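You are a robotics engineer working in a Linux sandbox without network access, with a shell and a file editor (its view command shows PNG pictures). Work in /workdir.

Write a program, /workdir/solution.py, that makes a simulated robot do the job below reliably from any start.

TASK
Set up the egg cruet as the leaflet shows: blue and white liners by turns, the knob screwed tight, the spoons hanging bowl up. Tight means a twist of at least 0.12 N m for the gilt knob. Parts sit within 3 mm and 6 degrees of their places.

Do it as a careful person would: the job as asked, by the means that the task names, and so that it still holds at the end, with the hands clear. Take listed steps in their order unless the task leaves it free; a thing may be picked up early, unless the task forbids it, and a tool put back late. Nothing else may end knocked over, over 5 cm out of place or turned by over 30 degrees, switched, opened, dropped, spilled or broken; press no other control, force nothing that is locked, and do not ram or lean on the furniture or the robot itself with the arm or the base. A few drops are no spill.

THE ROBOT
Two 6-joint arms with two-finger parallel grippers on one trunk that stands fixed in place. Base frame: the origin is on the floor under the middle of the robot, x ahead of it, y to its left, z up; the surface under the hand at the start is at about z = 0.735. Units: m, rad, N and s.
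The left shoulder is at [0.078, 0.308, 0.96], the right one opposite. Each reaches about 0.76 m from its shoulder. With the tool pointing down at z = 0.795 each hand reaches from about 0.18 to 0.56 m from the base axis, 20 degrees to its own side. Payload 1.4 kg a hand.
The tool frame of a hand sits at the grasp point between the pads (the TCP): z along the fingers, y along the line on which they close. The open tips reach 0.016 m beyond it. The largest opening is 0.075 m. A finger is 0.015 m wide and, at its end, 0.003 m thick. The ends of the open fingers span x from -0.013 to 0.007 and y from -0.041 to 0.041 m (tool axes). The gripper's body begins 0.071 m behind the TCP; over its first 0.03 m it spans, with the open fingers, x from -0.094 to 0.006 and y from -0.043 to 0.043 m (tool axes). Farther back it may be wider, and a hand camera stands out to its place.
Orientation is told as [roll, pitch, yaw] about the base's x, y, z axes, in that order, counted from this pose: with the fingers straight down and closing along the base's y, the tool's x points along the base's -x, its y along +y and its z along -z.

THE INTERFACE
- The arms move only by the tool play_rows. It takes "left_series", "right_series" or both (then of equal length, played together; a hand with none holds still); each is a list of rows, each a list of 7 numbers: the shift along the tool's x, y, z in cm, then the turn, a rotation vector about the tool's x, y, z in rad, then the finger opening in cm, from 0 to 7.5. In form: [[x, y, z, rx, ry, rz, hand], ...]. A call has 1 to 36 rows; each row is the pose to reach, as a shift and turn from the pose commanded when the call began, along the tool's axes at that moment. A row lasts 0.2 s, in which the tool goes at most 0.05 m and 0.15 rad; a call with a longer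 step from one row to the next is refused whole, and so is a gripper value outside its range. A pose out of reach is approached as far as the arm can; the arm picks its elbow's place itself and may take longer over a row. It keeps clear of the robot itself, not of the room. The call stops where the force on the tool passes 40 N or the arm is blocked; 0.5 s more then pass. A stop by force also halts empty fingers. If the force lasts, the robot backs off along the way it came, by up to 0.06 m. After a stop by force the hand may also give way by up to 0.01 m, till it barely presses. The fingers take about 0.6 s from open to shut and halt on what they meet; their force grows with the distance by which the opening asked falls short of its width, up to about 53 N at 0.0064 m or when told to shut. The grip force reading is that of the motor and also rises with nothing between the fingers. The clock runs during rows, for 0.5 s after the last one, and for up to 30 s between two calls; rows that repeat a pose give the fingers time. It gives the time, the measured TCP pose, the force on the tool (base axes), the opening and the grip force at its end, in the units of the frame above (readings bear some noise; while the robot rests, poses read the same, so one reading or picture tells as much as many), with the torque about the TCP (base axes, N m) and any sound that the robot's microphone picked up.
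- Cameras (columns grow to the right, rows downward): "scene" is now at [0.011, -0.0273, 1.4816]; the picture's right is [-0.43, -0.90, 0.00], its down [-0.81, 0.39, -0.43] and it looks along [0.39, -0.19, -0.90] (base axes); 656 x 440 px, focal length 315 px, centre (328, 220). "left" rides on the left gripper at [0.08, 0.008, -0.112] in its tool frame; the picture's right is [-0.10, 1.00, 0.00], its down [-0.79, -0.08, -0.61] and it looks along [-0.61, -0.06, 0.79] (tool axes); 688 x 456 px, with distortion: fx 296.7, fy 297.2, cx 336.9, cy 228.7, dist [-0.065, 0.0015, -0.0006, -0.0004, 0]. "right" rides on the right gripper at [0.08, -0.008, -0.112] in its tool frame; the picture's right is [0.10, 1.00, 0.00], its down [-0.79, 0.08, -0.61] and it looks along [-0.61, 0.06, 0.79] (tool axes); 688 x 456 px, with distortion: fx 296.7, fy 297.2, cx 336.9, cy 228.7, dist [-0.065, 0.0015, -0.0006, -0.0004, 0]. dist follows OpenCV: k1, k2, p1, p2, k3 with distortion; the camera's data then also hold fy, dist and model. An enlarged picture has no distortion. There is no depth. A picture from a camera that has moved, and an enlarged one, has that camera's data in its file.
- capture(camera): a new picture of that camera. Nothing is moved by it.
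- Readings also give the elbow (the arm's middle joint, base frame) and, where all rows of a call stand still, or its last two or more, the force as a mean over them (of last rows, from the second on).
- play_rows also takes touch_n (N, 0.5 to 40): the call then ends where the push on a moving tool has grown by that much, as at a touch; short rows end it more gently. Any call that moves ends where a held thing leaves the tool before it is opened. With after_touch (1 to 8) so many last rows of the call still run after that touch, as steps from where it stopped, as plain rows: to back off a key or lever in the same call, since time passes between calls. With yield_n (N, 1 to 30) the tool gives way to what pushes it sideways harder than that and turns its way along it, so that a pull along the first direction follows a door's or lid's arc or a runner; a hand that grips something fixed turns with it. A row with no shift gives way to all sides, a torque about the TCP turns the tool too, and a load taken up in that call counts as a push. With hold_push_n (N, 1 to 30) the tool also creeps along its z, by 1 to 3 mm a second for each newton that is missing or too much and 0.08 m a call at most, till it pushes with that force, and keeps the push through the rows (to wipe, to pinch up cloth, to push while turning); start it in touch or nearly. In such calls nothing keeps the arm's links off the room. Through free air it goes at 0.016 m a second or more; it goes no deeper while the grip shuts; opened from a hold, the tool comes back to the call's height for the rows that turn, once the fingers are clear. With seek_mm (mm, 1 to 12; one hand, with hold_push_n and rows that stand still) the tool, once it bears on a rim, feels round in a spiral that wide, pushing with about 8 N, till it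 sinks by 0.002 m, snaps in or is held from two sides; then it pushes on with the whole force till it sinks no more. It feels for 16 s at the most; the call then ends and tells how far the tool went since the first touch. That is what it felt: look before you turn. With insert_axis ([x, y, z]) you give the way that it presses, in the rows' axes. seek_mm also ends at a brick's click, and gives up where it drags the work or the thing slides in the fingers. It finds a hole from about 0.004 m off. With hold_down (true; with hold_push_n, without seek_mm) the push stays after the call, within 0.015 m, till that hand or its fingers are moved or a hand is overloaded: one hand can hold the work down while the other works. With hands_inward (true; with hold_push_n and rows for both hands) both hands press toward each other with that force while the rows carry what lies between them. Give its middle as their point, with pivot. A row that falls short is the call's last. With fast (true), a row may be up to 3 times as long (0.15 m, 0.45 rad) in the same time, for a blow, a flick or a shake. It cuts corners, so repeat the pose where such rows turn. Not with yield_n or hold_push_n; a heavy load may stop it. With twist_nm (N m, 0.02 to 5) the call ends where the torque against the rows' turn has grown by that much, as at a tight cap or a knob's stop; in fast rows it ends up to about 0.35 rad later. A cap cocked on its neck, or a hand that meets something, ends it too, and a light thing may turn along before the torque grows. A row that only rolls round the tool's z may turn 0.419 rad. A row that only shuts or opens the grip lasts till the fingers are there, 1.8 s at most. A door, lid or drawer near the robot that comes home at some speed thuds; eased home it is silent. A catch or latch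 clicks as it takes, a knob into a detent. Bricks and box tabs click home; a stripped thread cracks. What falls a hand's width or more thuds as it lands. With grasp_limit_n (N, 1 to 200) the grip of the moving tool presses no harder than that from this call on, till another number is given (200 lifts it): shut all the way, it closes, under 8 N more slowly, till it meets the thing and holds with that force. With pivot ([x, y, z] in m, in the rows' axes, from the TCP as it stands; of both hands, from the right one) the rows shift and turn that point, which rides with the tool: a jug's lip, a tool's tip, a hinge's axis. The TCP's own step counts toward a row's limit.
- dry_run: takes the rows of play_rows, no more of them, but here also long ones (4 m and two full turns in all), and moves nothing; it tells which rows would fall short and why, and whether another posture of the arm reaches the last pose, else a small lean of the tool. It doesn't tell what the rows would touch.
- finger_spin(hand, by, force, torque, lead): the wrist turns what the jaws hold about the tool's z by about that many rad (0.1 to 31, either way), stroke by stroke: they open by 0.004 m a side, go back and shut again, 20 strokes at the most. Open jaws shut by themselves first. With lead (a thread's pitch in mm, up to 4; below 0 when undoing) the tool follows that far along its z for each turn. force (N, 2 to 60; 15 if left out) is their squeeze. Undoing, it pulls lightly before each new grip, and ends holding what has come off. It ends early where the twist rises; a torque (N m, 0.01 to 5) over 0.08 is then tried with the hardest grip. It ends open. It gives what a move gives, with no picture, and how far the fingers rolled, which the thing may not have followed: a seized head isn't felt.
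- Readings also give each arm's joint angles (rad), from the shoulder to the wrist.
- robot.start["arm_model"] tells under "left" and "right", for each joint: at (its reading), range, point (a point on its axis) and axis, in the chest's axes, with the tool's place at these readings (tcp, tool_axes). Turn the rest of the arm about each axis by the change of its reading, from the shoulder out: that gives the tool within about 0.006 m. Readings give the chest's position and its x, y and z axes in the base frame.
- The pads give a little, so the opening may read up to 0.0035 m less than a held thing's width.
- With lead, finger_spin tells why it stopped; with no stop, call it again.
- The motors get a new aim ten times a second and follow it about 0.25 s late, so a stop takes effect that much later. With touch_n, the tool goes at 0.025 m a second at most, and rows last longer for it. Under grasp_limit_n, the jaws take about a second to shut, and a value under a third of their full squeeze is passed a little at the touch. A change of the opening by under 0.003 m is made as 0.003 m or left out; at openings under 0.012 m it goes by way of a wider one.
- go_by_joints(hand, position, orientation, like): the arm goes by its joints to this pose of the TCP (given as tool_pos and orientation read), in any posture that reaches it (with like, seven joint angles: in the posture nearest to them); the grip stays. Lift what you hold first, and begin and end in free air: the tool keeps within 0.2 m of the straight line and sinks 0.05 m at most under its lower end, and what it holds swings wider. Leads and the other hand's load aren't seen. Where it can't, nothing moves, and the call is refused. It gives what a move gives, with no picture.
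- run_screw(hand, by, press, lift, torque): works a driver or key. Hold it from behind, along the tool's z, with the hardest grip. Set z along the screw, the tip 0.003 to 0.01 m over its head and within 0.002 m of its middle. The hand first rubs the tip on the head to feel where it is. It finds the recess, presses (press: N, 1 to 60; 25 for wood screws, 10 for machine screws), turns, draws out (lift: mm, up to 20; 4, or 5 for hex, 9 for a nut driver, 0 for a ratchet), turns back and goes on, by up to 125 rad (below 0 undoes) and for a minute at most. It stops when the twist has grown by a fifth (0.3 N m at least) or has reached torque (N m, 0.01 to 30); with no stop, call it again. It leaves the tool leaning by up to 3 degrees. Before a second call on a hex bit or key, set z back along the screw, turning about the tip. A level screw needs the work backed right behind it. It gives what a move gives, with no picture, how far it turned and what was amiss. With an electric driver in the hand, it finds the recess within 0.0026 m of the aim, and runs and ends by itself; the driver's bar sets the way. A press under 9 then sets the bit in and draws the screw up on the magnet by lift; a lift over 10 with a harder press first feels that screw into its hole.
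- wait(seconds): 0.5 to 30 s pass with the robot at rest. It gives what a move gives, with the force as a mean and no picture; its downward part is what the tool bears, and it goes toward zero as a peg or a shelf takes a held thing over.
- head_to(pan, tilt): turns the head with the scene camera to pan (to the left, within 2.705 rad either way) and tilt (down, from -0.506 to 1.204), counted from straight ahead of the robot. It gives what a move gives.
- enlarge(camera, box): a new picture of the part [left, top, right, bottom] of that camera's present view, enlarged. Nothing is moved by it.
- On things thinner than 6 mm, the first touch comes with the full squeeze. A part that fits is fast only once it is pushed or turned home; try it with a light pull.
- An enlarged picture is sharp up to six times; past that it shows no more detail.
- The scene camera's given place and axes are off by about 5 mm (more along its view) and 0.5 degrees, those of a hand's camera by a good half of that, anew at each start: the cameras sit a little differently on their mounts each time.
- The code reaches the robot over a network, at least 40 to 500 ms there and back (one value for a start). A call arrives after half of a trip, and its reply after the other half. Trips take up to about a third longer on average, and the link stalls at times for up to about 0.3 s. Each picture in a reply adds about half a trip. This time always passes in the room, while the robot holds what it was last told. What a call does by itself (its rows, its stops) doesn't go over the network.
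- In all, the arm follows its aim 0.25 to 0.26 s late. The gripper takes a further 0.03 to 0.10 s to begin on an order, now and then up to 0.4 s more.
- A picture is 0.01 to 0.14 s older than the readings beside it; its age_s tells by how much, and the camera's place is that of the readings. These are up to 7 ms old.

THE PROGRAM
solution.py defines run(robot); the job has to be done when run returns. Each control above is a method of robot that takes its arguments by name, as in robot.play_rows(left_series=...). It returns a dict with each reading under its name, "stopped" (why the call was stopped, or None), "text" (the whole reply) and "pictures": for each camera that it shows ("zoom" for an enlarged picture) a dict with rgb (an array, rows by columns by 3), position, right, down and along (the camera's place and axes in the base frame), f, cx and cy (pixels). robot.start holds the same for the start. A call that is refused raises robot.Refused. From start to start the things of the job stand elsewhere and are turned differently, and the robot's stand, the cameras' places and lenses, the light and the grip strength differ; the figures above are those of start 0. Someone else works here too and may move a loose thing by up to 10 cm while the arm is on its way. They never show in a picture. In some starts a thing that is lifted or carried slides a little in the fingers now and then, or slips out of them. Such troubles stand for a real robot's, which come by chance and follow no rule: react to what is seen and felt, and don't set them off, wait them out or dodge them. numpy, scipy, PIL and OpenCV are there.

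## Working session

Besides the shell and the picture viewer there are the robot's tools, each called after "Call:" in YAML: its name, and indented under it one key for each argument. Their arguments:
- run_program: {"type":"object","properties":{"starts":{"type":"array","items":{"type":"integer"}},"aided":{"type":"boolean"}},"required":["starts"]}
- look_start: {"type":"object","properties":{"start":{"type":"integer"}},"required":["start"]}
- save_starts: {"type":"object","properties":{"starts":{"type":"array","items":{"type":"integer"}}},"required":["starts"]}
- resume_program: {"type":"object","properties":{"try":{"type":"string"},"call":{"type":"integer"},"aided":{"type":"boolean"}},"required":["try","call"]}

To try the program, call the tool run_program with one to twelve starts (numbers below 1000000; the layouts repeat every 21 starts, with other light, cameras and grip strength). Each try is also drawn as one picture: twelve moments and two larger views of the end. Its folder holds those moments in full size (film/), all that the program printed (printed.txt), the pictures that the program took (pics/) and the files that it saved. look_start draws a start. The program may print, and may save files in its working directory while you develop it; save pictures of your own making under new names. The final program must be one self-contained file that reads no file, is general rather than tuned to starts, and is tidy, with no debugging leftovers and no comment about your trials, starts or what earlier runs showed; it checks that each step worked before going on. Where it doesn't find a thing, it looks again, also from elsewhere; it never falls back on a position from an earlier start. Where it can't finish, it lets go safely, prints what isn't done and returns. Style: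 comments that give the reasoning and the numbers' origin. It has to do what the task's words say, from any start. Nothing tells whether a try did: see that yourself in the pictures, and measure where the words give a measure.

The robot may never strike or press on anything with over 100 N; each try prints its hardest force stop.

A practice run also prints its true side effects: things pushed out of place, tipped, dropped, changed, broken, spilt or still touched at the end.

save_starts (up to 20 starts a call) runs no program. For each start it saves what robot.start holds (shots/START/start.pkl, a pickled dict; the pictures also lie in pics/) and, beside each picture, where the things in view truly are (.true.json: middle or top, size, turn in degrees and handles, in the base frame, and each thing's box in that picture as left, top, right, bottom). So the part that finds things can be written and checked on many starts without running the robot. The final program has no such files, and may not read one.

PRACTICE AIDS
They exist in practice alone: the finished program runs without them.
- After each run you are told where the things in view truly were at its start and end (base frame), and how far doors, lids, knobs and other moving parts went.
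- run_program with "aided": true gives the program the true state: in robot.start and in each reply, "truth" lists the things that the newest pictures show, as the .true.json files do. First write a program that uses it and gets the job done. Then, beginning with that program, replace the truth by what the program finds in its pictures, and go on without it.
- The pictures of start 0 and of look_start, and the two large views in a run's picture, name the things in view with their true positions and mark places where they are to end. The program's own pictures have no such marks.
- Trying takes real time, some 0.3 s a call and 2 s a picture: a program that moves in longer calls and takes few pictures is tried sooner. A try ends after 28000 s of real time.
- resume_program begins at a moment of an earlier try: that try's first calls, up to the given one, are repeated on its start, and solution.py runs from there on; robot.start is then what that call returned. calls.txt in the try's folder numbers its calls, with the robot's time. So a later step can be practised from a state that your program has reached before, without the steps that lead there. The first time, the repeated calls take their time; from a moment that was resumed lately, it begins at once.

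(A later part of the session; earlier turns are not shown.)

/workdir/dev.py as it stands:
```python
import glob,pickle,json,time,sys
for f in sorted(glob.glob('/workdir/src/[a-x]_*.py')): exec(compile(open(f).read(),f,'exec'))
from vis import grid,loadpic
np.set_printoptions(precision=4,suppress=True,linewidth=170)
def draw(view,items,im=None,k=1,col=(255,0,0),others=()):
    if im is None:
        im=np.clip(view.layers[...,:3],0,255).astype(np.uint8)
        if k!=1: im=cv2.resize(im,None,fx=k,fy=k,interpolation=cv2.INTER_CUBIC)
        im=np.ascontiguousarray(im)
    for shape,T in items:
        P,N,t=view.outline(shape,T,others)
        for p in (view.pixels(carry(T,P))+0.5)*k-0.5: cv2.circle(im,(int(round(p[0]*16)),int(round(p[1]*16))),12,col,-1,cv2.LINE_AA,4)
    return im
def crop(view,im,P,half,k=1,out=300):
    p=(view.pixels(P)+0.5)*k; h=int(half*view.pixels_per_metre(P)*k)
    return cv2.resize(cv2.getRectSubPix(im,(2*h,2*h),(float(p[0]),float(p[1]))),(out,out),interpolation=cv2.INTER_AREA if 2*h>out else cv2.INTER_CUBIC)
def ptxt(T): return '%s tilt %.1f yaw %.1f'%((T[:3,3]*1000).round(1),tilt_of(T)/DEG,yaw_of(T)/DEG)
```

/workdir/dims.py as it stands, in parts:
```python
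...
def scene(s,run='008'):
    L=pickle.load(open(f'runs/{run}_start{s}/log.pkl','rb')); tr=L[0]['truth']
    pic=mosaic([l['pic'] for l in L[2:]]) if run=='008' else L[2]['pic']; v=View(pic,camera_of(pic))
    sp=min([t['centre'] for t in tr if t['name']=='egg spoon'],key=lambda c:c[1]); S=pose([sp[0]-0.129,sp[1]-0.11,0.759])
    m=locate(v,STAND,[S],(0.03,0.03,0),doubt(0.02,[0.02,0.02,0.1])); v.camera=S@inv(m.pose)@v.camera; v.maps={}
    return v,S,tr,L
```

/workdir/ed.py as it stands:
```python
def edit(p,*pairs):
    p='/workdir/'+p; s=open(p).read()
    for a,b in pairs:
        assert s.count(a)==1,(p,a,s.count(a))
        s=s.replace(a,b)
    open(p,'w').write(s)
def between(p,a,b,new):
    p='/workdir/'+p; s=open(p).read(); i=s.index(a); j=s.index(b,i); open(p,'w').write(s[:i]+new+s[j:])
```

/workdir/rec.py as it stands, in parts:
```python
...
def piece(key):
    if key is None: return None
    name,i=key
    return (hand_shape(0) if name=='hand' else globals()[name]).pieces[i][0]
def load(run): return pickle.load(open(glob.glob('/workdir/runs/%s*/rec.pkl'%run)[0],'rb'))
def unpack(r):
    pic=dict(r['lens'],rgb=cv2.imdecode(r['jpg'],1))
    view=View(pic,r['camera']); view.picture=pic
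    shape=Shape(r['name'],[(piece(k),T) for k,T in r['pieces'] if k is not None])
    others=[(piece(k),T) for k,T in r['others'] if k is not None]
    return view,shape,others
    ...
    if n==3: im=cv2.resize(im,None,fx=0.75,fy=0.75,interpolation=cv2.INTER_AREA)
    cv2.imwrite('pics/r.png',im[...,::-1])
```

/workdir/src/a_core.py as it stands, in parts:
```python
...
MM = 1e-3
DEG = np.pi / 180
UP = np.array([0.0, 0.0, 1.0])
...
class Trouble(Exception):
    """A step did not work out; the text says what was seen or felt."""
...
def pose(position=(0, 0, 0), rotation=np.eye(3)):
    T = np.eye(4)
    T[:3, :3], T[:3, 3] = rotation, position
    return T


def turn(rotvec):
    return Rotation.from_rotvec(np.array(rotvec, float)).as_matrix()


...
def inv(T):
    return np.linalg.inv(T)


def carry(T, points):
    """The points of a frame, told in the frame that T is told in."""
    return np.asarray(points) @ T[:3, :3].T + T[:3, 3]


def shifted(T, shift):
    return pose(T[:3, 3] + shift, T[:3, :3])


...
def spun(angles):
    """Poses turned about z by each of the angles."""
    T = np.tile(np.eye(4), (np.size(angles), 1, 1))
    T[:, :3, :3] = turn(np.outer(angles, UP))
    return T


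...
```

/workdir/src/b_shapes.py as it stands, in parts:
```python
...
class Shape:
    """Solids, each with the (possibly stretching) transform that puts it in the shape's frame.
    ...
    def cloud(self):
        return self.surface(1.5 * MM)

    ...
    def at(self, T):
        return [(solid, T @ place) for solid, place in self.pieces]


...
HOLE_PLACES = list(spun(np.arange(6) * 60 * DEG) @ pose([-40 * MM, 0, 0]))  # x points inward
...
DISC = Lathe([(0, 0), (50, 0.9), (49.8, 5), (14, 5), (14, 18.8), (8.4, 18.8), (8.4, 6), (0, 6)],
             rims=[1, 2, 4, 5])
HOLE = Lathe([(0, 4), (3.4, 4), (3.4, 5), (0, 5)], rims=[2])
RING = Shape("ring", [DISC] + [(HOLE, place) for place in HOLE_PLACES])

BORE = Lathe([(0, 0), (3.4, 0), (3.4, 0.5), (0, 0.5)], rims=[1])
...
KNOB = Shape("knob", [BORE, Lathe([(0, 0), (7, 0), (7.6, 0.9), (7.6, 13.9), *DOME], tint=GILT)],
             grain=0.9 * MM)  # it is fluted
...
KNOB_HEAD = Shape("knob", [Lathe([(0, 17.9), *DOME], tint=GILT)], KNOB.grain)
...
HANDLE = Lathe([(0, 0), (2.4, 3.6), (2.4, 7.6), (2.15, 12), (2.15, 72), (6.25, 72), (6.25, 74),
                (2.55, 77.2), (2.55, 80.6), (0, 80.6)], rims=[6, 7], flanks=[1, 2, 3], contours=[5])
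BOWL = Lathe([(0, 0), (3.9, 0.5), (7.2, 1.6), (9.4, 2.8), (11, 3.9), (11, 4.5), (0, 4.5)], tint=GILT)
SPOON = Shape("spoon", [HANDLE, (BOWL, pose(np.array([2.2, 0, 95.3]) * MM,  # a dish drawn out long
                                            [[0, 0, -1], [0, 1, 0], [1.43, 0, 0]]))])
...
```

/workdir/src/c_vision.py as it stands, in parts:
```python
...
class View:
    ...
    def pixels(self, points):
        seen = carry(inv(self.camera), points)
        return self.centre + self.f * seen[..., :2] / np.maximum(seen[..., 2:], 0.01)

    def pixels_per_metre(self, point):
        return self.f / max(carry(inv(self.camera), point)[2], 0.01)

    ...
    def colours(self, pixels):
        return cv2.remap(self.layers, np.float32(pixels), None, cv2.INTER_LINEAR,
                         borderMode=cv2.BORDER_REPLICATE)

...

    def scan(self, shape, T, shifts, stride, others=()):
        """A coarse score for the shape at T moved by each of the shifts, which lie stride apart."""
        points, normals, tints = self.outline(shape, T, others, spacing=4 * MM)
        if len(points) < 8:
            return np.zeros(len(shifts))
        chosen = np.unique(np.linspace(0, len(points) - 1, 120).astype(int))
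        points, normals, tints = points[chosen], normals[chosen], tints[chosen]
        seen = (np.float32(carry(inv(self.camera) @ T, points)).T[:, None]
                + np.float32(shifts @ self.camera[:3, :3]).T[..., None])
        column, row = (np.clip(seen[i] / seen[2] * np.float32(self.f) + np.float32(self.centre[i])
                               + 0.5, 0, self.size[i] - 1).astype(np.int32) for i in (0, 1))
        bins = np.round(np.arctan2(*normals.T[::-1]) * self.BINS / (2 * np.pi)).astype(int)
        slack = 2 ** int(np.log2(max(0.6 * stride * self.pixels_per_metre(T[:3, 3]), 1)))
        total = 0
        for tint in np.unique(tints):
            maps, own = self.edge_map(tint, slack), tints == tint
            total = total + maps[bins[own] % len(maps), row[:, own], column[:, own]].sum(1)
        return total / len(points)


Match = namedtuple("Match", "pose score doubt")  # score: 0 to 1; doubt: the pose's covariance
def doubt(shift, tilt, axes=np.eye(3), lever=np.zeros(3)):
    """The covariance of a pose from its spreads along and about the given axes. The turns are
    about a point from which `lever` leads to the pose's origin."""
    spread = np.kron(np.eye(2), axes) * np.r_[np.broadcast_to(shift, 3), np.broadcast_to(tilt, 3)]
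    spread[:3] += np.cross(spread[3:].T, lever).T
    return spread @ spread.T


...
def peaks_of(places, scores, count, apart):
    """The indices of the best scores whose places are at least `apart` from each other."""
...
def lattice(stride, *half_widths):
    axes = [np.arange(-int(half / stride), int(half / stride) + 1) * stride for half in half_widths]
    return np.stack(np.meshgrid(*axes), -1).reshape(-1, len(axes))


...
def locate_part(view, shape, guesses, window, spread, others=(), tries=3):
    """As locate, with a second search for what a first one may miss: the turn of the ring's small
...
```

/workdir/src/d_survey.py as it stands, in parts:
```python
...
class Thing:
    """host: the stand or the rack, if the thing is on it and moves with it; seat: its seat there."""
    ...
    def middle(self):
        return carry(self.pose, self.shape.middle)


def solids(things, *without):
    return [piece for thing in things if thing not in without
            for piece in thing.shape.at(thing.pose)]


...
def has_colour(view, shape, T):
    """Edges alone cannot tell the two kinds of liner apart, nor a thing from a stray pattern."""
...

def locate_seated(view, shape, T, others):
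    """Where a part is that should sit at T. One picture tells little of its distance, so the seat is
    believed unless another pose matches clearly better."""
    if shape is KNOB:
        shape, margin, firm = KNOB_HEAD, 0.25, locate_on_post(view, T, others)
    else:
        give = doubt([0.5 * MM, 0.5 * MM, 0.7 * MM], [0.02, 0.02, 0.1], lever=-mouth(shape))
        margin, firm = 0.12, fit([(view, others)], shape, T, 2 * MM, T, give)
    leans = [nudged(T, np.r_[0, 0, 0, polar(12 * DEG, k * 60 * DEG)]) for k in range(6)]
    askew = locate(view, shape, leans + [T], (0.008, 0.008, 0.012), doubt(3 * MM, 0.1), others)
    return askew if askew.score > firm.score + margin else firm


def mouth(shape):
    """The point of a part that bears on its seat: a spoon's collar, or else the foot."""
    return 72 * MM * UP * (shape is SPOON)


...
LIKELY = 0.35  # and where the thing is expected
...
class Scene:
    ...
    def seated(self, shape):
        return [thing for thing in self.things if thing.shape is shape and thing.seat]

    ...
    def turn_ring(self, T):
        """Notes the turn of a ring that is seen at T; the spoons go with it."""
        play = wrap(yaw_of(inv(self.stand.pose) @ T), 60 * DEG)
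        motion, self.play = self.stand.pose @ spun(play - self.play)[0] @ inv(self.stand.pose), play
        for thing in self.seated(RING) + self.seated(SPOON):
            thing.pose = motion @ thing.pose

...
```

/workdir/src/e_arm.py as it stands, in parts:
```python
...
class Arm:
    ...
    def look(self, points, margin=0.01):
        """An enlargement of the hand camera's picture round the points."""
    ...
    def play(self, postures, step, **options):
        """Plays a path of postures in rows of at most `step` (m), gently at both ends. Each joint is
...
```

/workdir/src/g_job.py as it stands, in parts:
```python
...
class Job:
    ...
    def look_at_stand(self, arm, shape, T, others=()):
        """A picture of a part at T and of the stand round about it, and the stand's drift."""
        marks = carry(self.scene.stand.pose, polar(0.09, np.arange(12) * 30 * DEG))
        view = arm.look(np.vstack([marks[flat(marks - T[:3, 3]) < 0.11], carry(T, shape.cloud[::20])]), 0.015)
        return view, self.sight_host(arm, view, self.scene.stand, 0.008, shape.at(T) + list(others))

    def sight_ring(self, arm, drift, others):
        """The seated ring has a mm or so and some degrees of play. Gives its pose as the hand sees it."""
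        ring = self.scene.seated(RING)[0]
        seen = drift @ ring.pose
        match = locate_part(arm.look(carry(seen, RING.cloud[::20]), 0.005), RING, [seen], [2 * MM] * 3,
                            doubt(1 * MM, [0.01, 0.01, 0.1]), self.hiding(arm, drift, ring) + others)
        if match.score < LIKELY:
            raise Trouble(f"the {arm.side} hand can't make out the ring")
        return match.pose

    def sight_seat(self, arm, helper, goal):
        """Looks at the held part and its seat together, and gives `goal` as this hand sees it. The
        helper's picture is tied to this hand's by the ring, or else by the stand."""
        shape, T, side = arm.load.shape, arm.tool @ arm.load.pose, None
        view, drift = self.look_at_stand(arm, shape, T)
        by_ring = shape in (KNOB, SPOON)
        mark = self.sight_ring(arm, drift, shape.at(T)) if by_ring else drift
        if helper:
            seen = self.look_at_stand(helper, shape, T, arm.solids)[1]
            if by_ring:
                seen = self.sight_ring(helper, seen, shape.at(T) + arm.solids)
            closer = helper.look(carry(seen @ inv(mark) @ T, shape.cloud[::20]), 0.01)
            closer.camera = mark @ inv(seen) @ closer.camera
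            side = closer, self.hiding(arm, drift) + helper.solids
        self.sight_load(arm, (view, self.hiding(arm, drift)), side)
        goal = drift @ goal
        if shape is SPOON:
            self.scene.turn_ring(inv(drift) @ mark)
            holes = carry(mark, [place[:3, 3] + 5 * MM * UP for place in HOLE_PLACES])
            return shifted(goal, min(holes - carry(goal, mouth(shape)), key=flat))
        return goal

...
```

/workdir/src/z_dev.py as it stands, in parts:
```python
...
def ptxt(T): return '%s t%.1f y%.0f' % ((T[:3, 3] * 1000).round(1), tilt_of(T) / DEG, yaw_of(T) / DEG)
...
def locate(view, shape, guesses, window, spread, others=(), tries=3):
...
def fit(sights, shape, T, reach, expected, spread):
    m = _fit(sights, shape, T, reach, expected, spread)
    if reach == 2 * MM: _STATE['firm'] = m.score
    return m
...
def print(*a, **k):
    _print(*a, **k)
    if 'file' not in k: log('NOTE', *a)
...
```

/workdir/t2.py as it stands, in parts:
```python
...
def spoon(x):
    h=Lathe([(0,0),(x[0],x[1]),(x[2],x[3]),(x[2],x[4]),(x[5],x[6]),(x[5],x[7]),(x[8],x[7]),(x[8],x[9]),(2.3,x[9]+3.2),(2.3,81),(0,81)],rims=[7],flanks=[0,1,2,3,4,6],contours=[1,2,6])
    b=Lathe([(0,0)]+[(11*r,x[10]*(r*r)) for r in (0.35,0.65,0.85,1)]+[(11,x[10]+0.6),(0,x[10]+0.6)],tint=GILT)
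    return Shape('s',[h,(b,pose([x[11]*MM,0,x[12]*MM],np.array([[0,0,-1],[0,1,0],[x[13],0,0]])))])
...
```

```bash
cd /workdir; python - <<'E'
from ed import *
edit('src/b_shapes.py',
('''RING = Shape("ring", [DISC] + [(HOLE, place) for place in HOLE_PLACES])
''','''RING_DISC, RING_HOLES = Shape("ring", [DISC]), Shape("ring", [(HOLE, place) for place in HOLE_PLACES])
RING = Shape("ring", RING_DISC.pieces + RING_HOLES.pieces)
'''))
edit('src/d_survey.py',
('''def locate_seated(view, shape, T, others):
    """Where a part is that should sit at T. One picture tells little of its distance, so the seat is
    believed unless another pose matches clearly better."""
    if shape is KNOB:
''','''def locate_seated_ring(view, T, spoons, others):
    """The disc tells where the ring is. Its turn shows only in the small holes, of which few may be in
    sight, and in the spoons that hang in the rest; so these are searched for by themselves."""
    hiding, shifts = others + solids(spoons), lattice(0.4 * MM, 0.5 * MM, 0.5 * MM, 0)
    handles = Shape("spoons", [(HANDLE, inv(T) @ spoon.pose) for spoon in spoons])
    bowls = [piece for piece in solids(spoons) if piece[0] is BOWL]
    T = locate(view, RING_DISC, [T], [2 * MM] * 3, doubt(1 * MM, [0.01, 0.01, 0.001]), hiding).pose

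    def score(option):
        holes = view.scan(RING_HOLES, option, shifts, 0.4 * MM, hiding + [(DISC, T)]).max()
        if not spoons:
            return holes
        return holes + view.scan(handles, option, shifts, 1.5 * MM, others + bowls + [(DISC, T)]).max()

    T = max(T @ spun(np.arange(-12, 12.1, 0.5) * DEG), key=score)
    return fit([(view, hiding)], RING, T, 0.8 * MM, T, doubt(1 * MM, [0.005, 0.005, 0.03]))


def locate_seated(view, shape, T, others):
    """Where a part is that should sit at T. One picture tells little of its distance, so the seat is
    believed unless another pose matches clearly better. A spoon can't be caught askew: it hangs in its
    hole, perhaps turned a little, or it has fallen."""
    if shape is SPOON:
        give = doubt(0.5 * MM, [0.03, 0.03, 0.2], lever=-mouth(shape))
        match = locate(view, shape, T @ spun(np.arange(-30, 31, 10) * DEG), (1.5 * MM, 1.5 * MM, 0), give, others)
        return match._replace(score=match.score * has_colour(view, shape, match.pose))
    if shape is KNOB:
'''),
('''        give = doubt([0.5 * MM, 0.5 * MM, 0.7 * MM], [0.02, 0.02, 0.1], lever=-mouth(shape))
''','''        give = doubt([0.5 * MM, 0.5 * MM, 0.7 * MM], [0.02, 0.02, 0.1])
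'''))
between('src/g_job.py','    def sight_ring(','    def sight_seat(','''    def sight_ring(self, arm, drift, others):
        """The seated ring has a mm or so and some degrees of play. Gives its pose as the hand sees it."""
        ring, spoons = self.scene.seated(RING)[0], self.scene.seated(SPOON)
        view = arm.look(carry(drift @ ring.pose, RING.cloud[::20]), 0.005)
        match = locate_seated_ring(view, drift @ ring.pose, [Thing(SPOON, drift @ spoon.pose) for spoon in spoons],
                                   self.hiding(arm, drift, ring, *spoons) + others)
        if match.score < LIKELY:
            raise Trouble(f"the {arm.side} hand can't make out the ring")
        return match.pose

''')
edit('src/g_job.py',
('''        """Looks at the held part and its seat together, and gives `goal` as this hand sees it. The
        helper's picture is tied to this hand's by the ring, or else by the stand."""''',
'''        """Looks at the held part and its seat together, and gives `goal` as this hand sees it. The
        helper's picture is tied to this hand's by the stand, and then by the ring's middle."""'''),
('''        mark = self.sight_ring(arm, drift, shape.at(T)) if by_ring else drift
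        if helper:
            seen = self.look_at_stand(helper, shape, T, arm.solids)[1]
            if by_ring:
                seen = self.sight_ring(helper, seen, shape.at(T) + arm.solids)
            closer = helper.look(carry(seen @ inv(mark) @ T, shape.cloud[::20]), 0.01)
            closer.camera = mark @ inv(seen) @ closer.camera
''','''        ring = self.sight_ring(arm, drift, shape.at(T)) if by_ring else None
        if helper:
            seen = self.look_at_stand(helper, shape, T, arm.solids)[1]
            tie = drift @ inv(seen)
            if by_ring:
                seen = tie @ self.sight_ring(helper, seen, shape.at(T) + arm.solids)
                tie = shifted(tie, (ring - seen)[:3, 3])
            closer = helper.look(carry(inv(tie) @ T, shape.cloud[::20]), 0.01)
            closer.camera = tie @ closer.camera
'''),
('''            self.scene.turn_ring(inv(drift) @ mark)
            holes = carry(mark, [''','''            self.scene.turn_ring(inv(drift) @ ring)
            holes = carry(ring, ['''))
E
cat t18.py; for r in runs/01[7-9]* runs/02*; do echo -n "$r "; grep -m1 "SURVEY" $r/log.txt | grep -o "knob[^;]*"; done 2>/dev/null
```

```text
from dev import *
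import rec
out=[]
for run in ('022_start12','022_start14','023_start12','023_start14','023_start3','023_start4'):
    R=rec.load(run)
    for i,r in enumerate(R):
        if r['name']=='knob' and len(r['guesses'])==7 and (r['tag']=='seat' or not r['hand']):
            v,_,ot=rec.unpack(r); ot=[o for o in ot if o[0] is not None]; T=r['guesses'][-1]
            f=locate_on_post(v,T,ot); m=locate_seated(v,KNOB,T,ot)
            print(run,i,r['n'],'hand' if r['hand'] else 'head','firm %.2f z%.1f'%(f.score,(f.pose-T)[2,3]*1000),'chosen %.2f'%m.score,sits_on(KNOB,T,m.pose),has_colour(v,KNOB,m.pose))
runs/017_start4 knob[ 537.8 -534.4  746. ] t3.1 y0
runs/018_start4 runs/019_start12 knob': 1} new ring[ 539.  -188.   744.8] t6.2 y39
runs/019_start14 knob[ 606.3 -406.5  750.6] t87.5 y-44
runs/019_start3 knob[ 527.4 -348.6  756. ] t92.1 y157
runs/019_start4 knob[ 537.3 -533.8  746.7] t2.6 y0
runs/020_start3 runs/020_start4 runs/021_start3 knob[ 527.5 -348.3  755.7] t91.6 y156
runs/021_start4 knob[ 537.7 -533.8  746.4] t3.0 y0
runs/022_start12 knob[ 507.8 -482.   758.2] t89.1 y131
runs/022_start14 knob[ 606.3 -406.4  750.8] t87.5 y-44
runs/022_start3 knob[ 536.8 -355.   740.9] t9.3 y-0
runs/022_start4 knob': 1} new ring[ 629.2 -475.6  746.6] t6.5 y51
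runs/023_start12 knob[ 515.4 -449.4  760.1] t90.1 y46
runs/023_start14 knob[ 607.4 -407.2  750.3] t93.7 y138
runs/023_start3 knob[ 524.8 -346.9  759.1] t92.5 y155
runs/023_start4 knob[ 537.3 -534.3  746.2] t2.3 y0
runs/024_start12 knob[ 515.7 -449.4  758. ] t89.5 y-156
runs/024_start14 knob[ 607.9 -407.4  749.6] t92.6 y137
runs/024_start3 knob[ 528.2 -349.2  754.4] t91.2 y157
runs/024_start4 knob[ 537.5 -533.7  746.4] t3.0 y0
```

```bash
cd /workdir; ls shots | tr '\n' ' '; python - <<'E'
import json,glob
for s in range(21):
    seen=None
    for f in sorted(glob.glob('shots/%d/pics/*.true.json'%s)):
        d=json.load(open(f)); L=d if isinstance(d,list) else d.get('things',d)
        for t in L:
            if 'knob' in t['name']: seen={k:v for k,v in t.items() if k not in('box','name')}
    print(s,seen)
E
```

```text
0 1 10 11 12 13 14 15 16 17 18 19 2 3 4 5 6 7 8 9 0 None
1 None
2 None
3 None
4 None
5 None
6 None
7 None
8 None
9 None
10 None
11 None
12 None
13 None
14 None
15 None
16 None
17 None
18 None
19 None
20 None
```

```bash
cd /workdir; cat > t21.py <<'E'
from rec import *
ims=[]; last=None
for run in ('022_start3','022_start4','022_start12','023_start3','023_start12','023_start14','024_start3','024_start4','024_start12','024_start14'):
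    R=load(run); lastn=None; c=0
    for i,r in enumerate(R):
        if r['name']=='knob' and r['hand'] and r['tag']=='take' and r['n']!=lastn and c<3:
            lastn=r['n']; c+=1
            v,sh,ot=unpack(r); im=crop(v,v.picture['rgb'].copy(),carry(r['pose'],KNOB.middle),0.035,out=220)
            cv2.putText(im,'%s #%d'%(run.replace('_start','/'),i),(3,14),0,0.5,(255,255,0),1); ims.append(im)
while len(ims)%7: ims.append(np.zeros_like(ims[0]))
cv2.imwrite('pics/r.png',np.vstack([np.hstack(ims[i:i+7]) for i in range(0,len(ims),7)])[...,::-1])
E
python t21.py
```

```text
(no output)
```

View /workdir/pics/r.png

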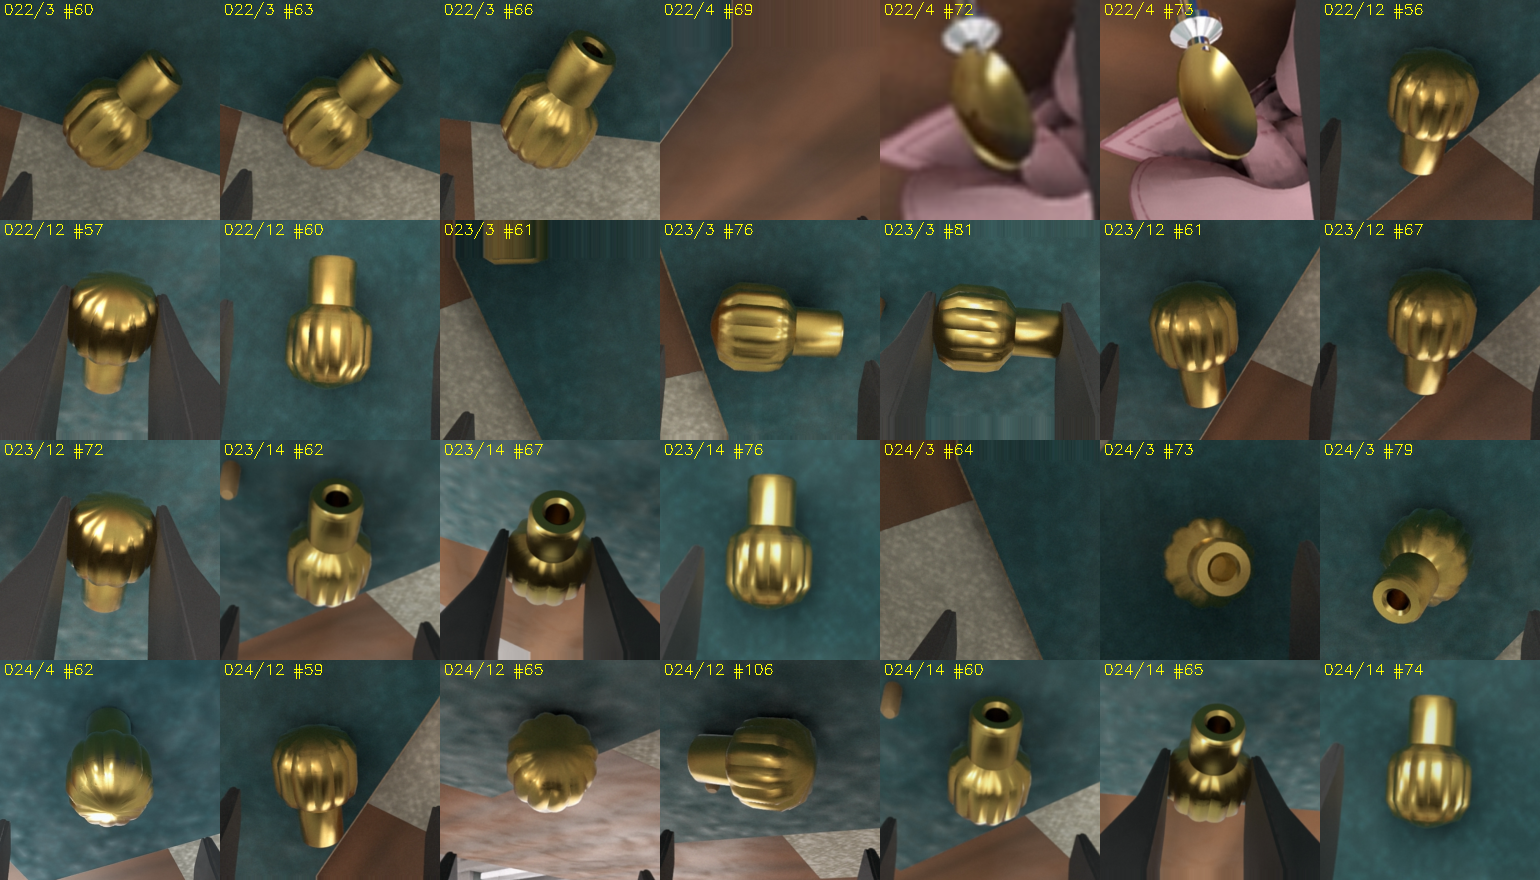

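```bash
cd /workdir; python - <<'E'
import json,glob
d=json.load(open(sorted(glob.glob('shots/3/pics/*scene*.true.json'))[0])); L=d if isinstance(d,list) else d.get('things',d)
print({t['name'] for t in L}); print(L[0])
E
grep -i -h knob runs/024_start3/printed.txt | head -3; sed -n 1,40p t13.py
```

```text
{'blue china liner', 'white china liner', 'egg spoon', 'spoon ring', 'silver egg cup'}
{'name': 'silver egg cup', 'centre': [0.444, 0.102, 0.764], 'size': [0.045, 0.045, 0.043], 'yaw': 15.0, 'tilt': 0, 'foot_top_z': [0.743, 0.786], 'box': [291, 198, 305, 215]}
Trying again: the knob is not where it was.
Trying again: the knob does not lie as it seemed to.
Trying again: the knob does not lie as it seemed to.
from dev import *
import rec
ims=[]
for run in ('022_start3','022_start4','022_start12','022_start14','019_start3','019_start4','017_start4'):
    seen=[]
    for r in rec.load(run):
        if r['name']=='knob' and r['pose'][2,3]<0.78 and r['tag']!='seat' and not any(h==r['hand'] and flat(p-r['pose'][:3,3])<0.03 for h,p in seen):
            v,_,ot=rec.unpack(r); ot=[o for o in ot if o[0] is not None]; c=carry(r['pose'],KNOB.middle); c[2]=0.743; seen.append((r['hand'],r['pose'][:3,3]))
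            W=[shifted(T,c) for T in ways_to_rest(KNOB,False)]; sp=doubt([0.01,0.01,0.004],0.15); t0=time.time()
            up=locate(v,KNOB,W[:1],(0.012,0.012,0.008),sp,ot,2); ly=locate_part(v,KNOB,W[1:],(0.012,0.012,0.008),sp,ot,4); m=max(up,ly,key=lambda m:m.score)
            g=v.colours(v.pixels(carry(m.pose,KNOB.cloud[::7]))[None])[0][:,3]
            print(len(ims),run,r['hand'],'was %.2f up %.2f lying %.2f t%.0f z%.0f'%(r['score'],up.score,ly.score,tilt_of(ly.pose)/DEG,carry(m.pose,[0,0,0.027])[2]*1000),np.percentile(g,[35,50,65]).round(2),'vis %.2f'%(len(v.outline(KNOB,m.pose,ot)[0])/max(1,len(v.outline(KNOB,m.pose)[0]))),'%.1fs'%(time.time()-t0))
            k=300/(0.056*v.pixels_per_metre(m.pose[:3,3])); im=draw(v,[(KNOB,m.pose)],k=k,others=ot); ims+=[crop(v,im,carry(m.pose,[0,0,0.02]),0.028,k,220)]
grid(ims,7,'pics/r.png')
```

```bash
cd /workdir; cat > t21.py <<'E'
from rec import *
ims=[]
for run,ids in (('024_start4',[62]),('024_start3',[73,79]),('024_start12',[65,106]),('023_start12',[61]),('023_start14',[62])):
    R=load(run)
    for i in ids:
        r=R[i]; v,sh,ot=unpack(r); c=carry(r['pose'],KNOB.middle)
        g=np.clip((v.layers[...,3]+0.02)/0.14*255,0,255).astype(np.uint8)
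        ims.append(np.vstack([crop(v,v.picture['rgb'].copy(),c,0.035,out=200),crop(v,np.dstack([g]*3),c,0.035,out=200)]))
cv2.imwrite('pics/r.png',np.hstack(ims)[...,::-1])
E
python t21.py; grep -E "#(7[0-9]|8[0-9]) |NOTE|TAKE" runs/024_start3/log.txt | sed -n 1,32p | cut -c1-170
```

```text
[ 69   100] TAKE ring right cost 0.09 [ 549.1 -221.5  744.6] t0.3 y25 turn -15 pitch 10 -> [373.2 -56.  845.5] t0.0 y0 seat
[ 94   128] TAKE knob right cost 3.12 [ 528.2 -349.2  754.4] t91.2 y157 turn 90 pitch 90 -> [ 473.2 -214.   757.6] t90.0 y-90 RELAY
[ 96   132] NOTE Trying again: the knob is not where it was.
[104   143] TAKE knob right cost 0.86 [ 525.1 -282.   752.4] t67.9 y133 turn -15 pitch 35 -> [373.2 -56.  857.5] t0.0 y0 seat
[106   147]   #73 knob 0.45 [  1.5  -0.1 -11.4] [-0.   0.2 -0.4]
[106   147]   #74 knob 0.46 [4.  5.  2.6] [ 0.   0.2 15.7]
[106   147]   #75 knob 0.75 [ -2.7   2.2 -10. ] [ 0.2 -0.8  0. ]
[106   148]   #76 knob 0.50 [45.   3.  -5.6] [   0.4    0.  -180. ]
[106   148]   #77 knob 0.51 [ 0.  -0.1  0.4] [-0.  -0.4 -0.2]
[106   148] NOTE Trying again: the knob does not lie as it seemed to.
[113   155] TAKE knob right cost 0.63 [ 508.7 -264.8  734.6] t0.8 y0 turn -60 pitch 5 -> [373.2 -56.  857.5] t0.0 y0 seat
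[115   158]   #79 knob 0.40 [ 1.4  3.2 -2.3] [0.2 0.2 0. ]
[115   158]   #80 knob 0.40 [  0.7   2.9 -11.2] [-0.7  0.5 -0.1]
[115   159]   #81 knob 0.55 [ 23.7 -22.2   1.1] [ 0.2 -0.5 95.2]
[115   159]   #82 knob 0.53 [0.  0.1 0.3] [ 0.  -0.   0.3]
[115   159] NOTE Trying again: the knob does not lie as it seemed to.
[122   165] TAKE knob right cost 1.75 [ 511.  -287.1  752.6] t72.6 y95 turn 0 pitch 50 -> [373.2 -56.  857.5] t0.0 y0 seat
[124   169]   #84 knob 0.39 [-0.9 -2.3 -7.5] [ 0.1  0.2 -0.5]
[124   169]   #85 knob 0.46 [-4.7  0.   0.2] [  0.   -0.2 -11.5]
[124   169]   #86 knob 0.73 [-0.6  1.  -8.7] [ 1.5 -0.1  0. ]
[124   169]   #87 knob 0.45 [-5.6  2.1 -5.8] [ 0.  -0.3 -0.8]
[124   170]   #88 knob 0.42 [ 0.5  2.4 -1.5] [-0.1 -0.3 -4.6]
[124   170] NOTE Trying again: the knob does not lie as it seemed to.
[131   179] TAKE knob right cost 1.77 [ 508.6 -265.2  735.8] t1.5 y0 turn -15 pitch 5 -> [373.2 -56.  857.5] t0.0 y0 seat
[144   199] NOTE Trying again: the knob can't be made out in the fingers.
[153   212] NOTE put down
[167   242] TAKE knob left cost 1.18 [340.4 152.3 754. ] t75.0 y37 turn 0 pitch 65 -> [373.2 -56.  857.5] t0.0 y0 seat
[294   523] NOTE wait 0.0 0.26
[297   528] NOTE wait -0.01 0.19
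[300   532] NOTE wait -0.04 0.15
[303   537] NOTE wait -0.01 0.14
[306   541] NOTE wait 0.0 0.37
```

View /workdir/pics/r.png

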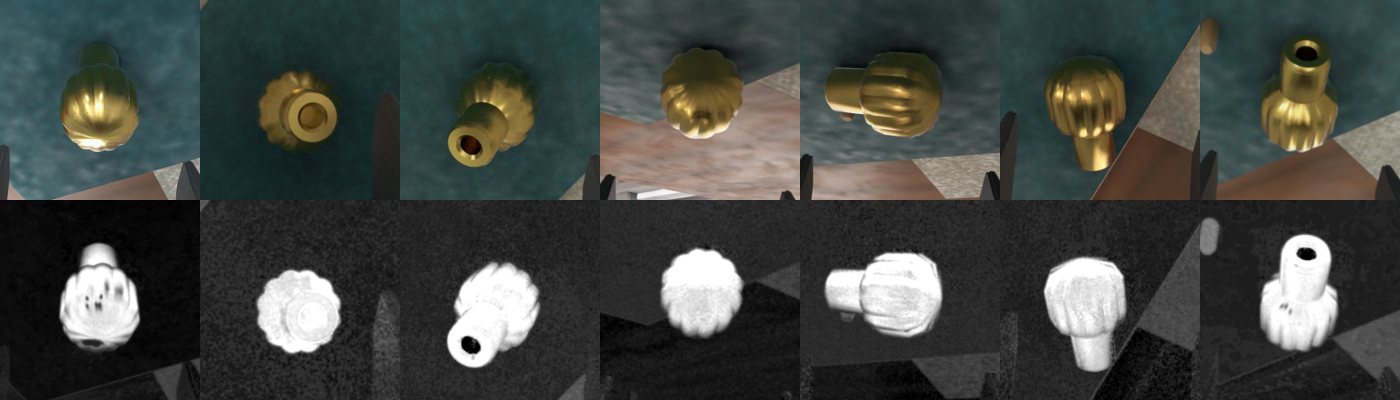

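```bash
cd /workdir; python - <<'E'
from ed import *
between('src/c_vision.py','def locate(view, shape','def locate_part(','''def locate_from(sights, shape, guesses, window, spread, tries=3):
    """The best match of the shape near any of the guessed poses; window holds the half widths of
    the search along x, y and z."""
    stride = max(1.5 * MM, max(window) / 20)
    shifts = lattice(stride, *window)
    scores = [sum(view.scan(shape, T, shifts, stride, others) for view, others in sights) for T in guesses]
    best = Match(guesses[0], 0.0, spread)
    starts = [(row[k], shifted(T, shifts[k])) for T, row in zip(guesses, scores)
              for k in peaks_of(shifts, row, tries, 2.5 * stride)]
    for _, T in sorted(starts, key=lambda start: -start[0])[:tries]:
        best = max(best, fit(sights, shape, T, 1.5 * stride, T, spread), key=lambda match: match.score)
    return best


def locate(view, shape, guesses, window, spread, others=(), tries=3):
    return locate_from([(view, others)], shape, guesses, window, spread, tries)


def locate_knob(sights, T):
    """Finds the knob's round head within 3 cm of where T has it, and then tries all ways that the stem
    may point from there. One picture would not tell toward from away."""
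    head = locate_from(sights, KNOB_HEAD, [T], (0.03, 0.03, 0.02), doubt(0.01, 0.01)).pose
    ways = [pose(carry(head, KNOB_HEAD.middle), turn(heading * UP) @ turn([0, tilt, 0])) @ pose(-KNOB_HEAD.middle)
            for tilt in np.arange(0, 181, 15) * DEG
            for heading in np.linspace(-np.pi, np.pi, 2 + int(24 * np.sin(tilt)))[1:]]
    return locate_from(sights, KNOB, ways, [4.5 * MM] * 3, doubt(4 * MM, 0.15), tries=6)


''')
E
cat > t22.py <<'E'
from rec import *
for run,ids in (('024_start3',[73,79,84]),('022_start3',[60,63,66]),('024_start3',[73,79]),('024_start3',[79,84]),('024_start3',[73,84])):
    R=load(run); S=[(unpack(R[i])[0],[]) for i in ids]; t0=time.time()
    m=locate_knob(S,R[ids[0]]['guesses'][0]); print(run,ids,ptxt(m.pose),'%.2f'%m.score,'%.1fs'%(time.time()-t0))
    if len(ids)==3: globals().setdefault('ims',[]).extend(crop(v,draw(v,[(KNOB,m.pose)]),carry(m.pose,KNOB.middle),0.035,out=240) for v,_ in S)
cv2.imwrite('pics/r.png',np.hstack(ims)[...,::-1])
E
python t22.py
```

```text
024_start3 [73, 79, 84] [ 512.3 -264.8  731.6] tilt 6.5 yaw -179.6 0.55 2.7s
022_start3 [60, 63, 66] [ 519.7 -350.2  757. ] tilt 93.6 yaw 156.8 0.58 2.7s
024_start3 [73, 79] [ 502.  -268.2  782.5] tilt 160.5 yaw -155.9 0.59 2.2s
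024_start3 [79, 84] [ 501.6 -269.2  785.6] tilt 162.8 yaw -154.4 0.53 2.0s
024_start3 [73, 84] [ 509.  -265.5  732.3] tilt 1.4 yaw -179.9 0.64 2.3s
```

View /workdir/pics/r.png

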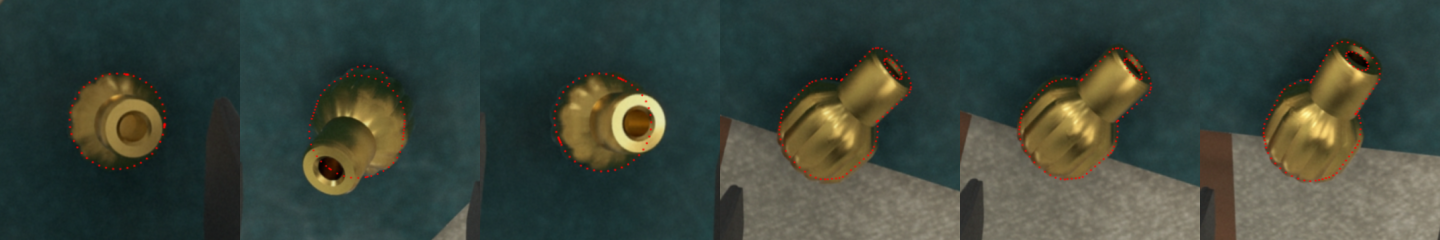

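```bash
cd /workdir; python - <<'E'
from ed import *
edit('src/c_vision.py',
('''    return locate_from(sights, KNOB, ways, [4.5 * MM] * 3, doubt(4 * MM, 0.15), tries=6)
''','''    ways.sort(key=lambda way: -sum(view.gilt_cover(KNOB, way) for view, _ in sights))
    return locate_from(sights, KNOB, ways[:3], [3 * MM] * 3, doubt(3 * MM, 0.1))
'''),
('''    def scan(self, shape, T, shifts, stride, others=()):''','''    def gilt_cover(self, shape, T):
        """How many more cells (of 2 mm) in the shape's silhouette are gilt than are not."""
        cell = 2 * MM * self.pixels_per_metre(T[:3, 3])
        cells = np.unique(np.round(self.pixels(carry(T, shape.cloud)) / cell), axis=0)
        return np.sign(self.colours(cells[None] * cell)[0, :, 3] - 0.06).sum()

    def scan(self, shape, T, shifts, stride, others=()):'''))
E
python t22.py
```

```text
024_start3 [73, 79, 84] [ 512.6 -258.8  732.6] tilt 13.7 yaw -128.6 0.52 1.2s
022_start3 [60, 63, 66] [ 553.6 -353.4  733.4] tilt 28.4 yaw -150.0 0.43 1.0s
024_start3 [73, 79] [ 514.5 -269.7  729.2] tilt 15.6 yaw 128.6 0.49 0.7s
024_start3 [79, 84] [ 516.  -264.2  731.6] tilt 14.5 yaw -180.0 0.44 0.6s
024_start3 [73, 84] [ 509.1 -265.4  732.1] tilt 1.4 yaw -180.0 0.63 0.7s
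```

View /workdir/pics/r.png

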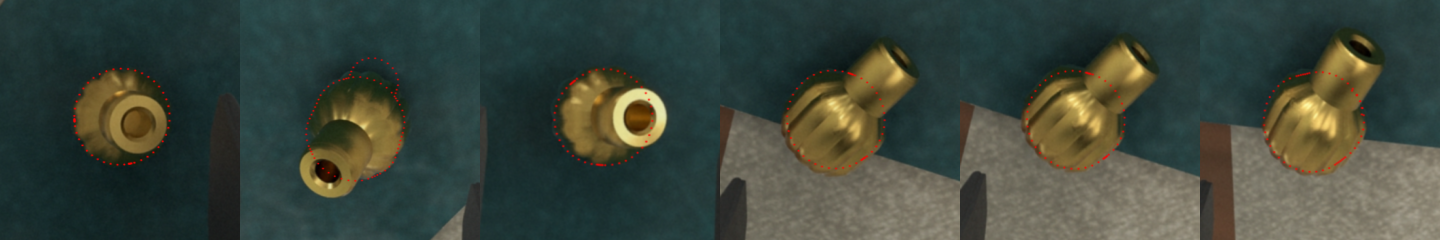

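```bash
cd /workdir; cat > t23.py <<'E'
from rec import *
R=load('022_start3'); ids=[60,63,66]; S=[(unpack(R[i])[0],[]) for i in ids]; T=R[60]['guesses'][0]
head = locate_from(S, KNOB_HEAD, [T], (0.03, 0.03, 0.02), doubt(0.01, 0.01)); print(ptxt(T),ptxt(head.pose),head.score,KNOB_HEAD.middle)
v=S[0][0]; print([v.gilt_cover(KNOB,P) for P in (head.pose,R[60]['pose'])])
c=v.pixels(carry(head.pose,KNOB_HEAD.middle)); print(v.layers[int(c[1]),int(c[0])-60:int(c[0])+60:6,3])
E
python t23.py
```

```text
[ 536.8 -355.   740.9] tilt 9.3 yaw -0.2 [ 538.6 -361.4  730.8] tilt 9.3 yaw -0.2 0.40516682825696115 [ 0.     -0.      0.0278]
[np.float32(162.0), np.float32(129.0)]
[0.1146 0.1115 0.1186 0.12   0.1184 0.1139 0.1271 0.1167 0.123  0.1261 0.1212 0.1163 0.1133 0.1185 0.1162 0.1122 0.1125 0.1108 0.1024 0.1113]
```

```bash
cd /workdir; python - <<'E'
from ed import *
between('src/c_vision.py','    def gilt_cover(','    def scan(','''    def gilt_cover(self, points):
        """How many more of the 2 mm cells that the points cover are gilt than are not."""
        cell = 2 * MM * self.pixels_per_metre(points.mean(0))
        cells = np.unique(np.round(self.pixels(points) / cell), axis=0)
        return np.sign(self.colours(cells[None] * cell)[0, :, 3] - 0.06).sum()

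''')
edit('src/c_vision.py',('view.gilt_cover(KNOB, way)','view.gilt_cover(carry(way, KNOB.cloud))'),
('''        """How many more of the 2 mm cells that the points cover are gilt than are not."""''','''        """The area that the points cover on gilt, less that which they cover elsewhere."""'''),
('''- 0.06).sum()
''','''- 0.06).sum() * (cell / self.f) ** 2
'''))
E
python t22.py
```

```text
024_start3 [73, 79, 84] [ 501.9 -268.2  782.6] tilt 161.5 yaw -154.3 0.55 1.4s
022_start3 [60, 63, 66] [ 519.3 -350.3  757.8] tilt 95.0 yaw 163.6 0.54 1.2s
024_start3 [73, 79] [ 502.  -268.2  782.4] tilt 160.5 yaw -154.3 0.58 0.9s
024_start3 [79, 84] [ 501.6 -269.2  785.7] tilt 162.8 yaw -154.3 0.52 0.9s
024_start3 [73, 84] [ 509.1 -265.4  732.1] tilt 1.4 yaw -180.0 0.63 0.9s
```

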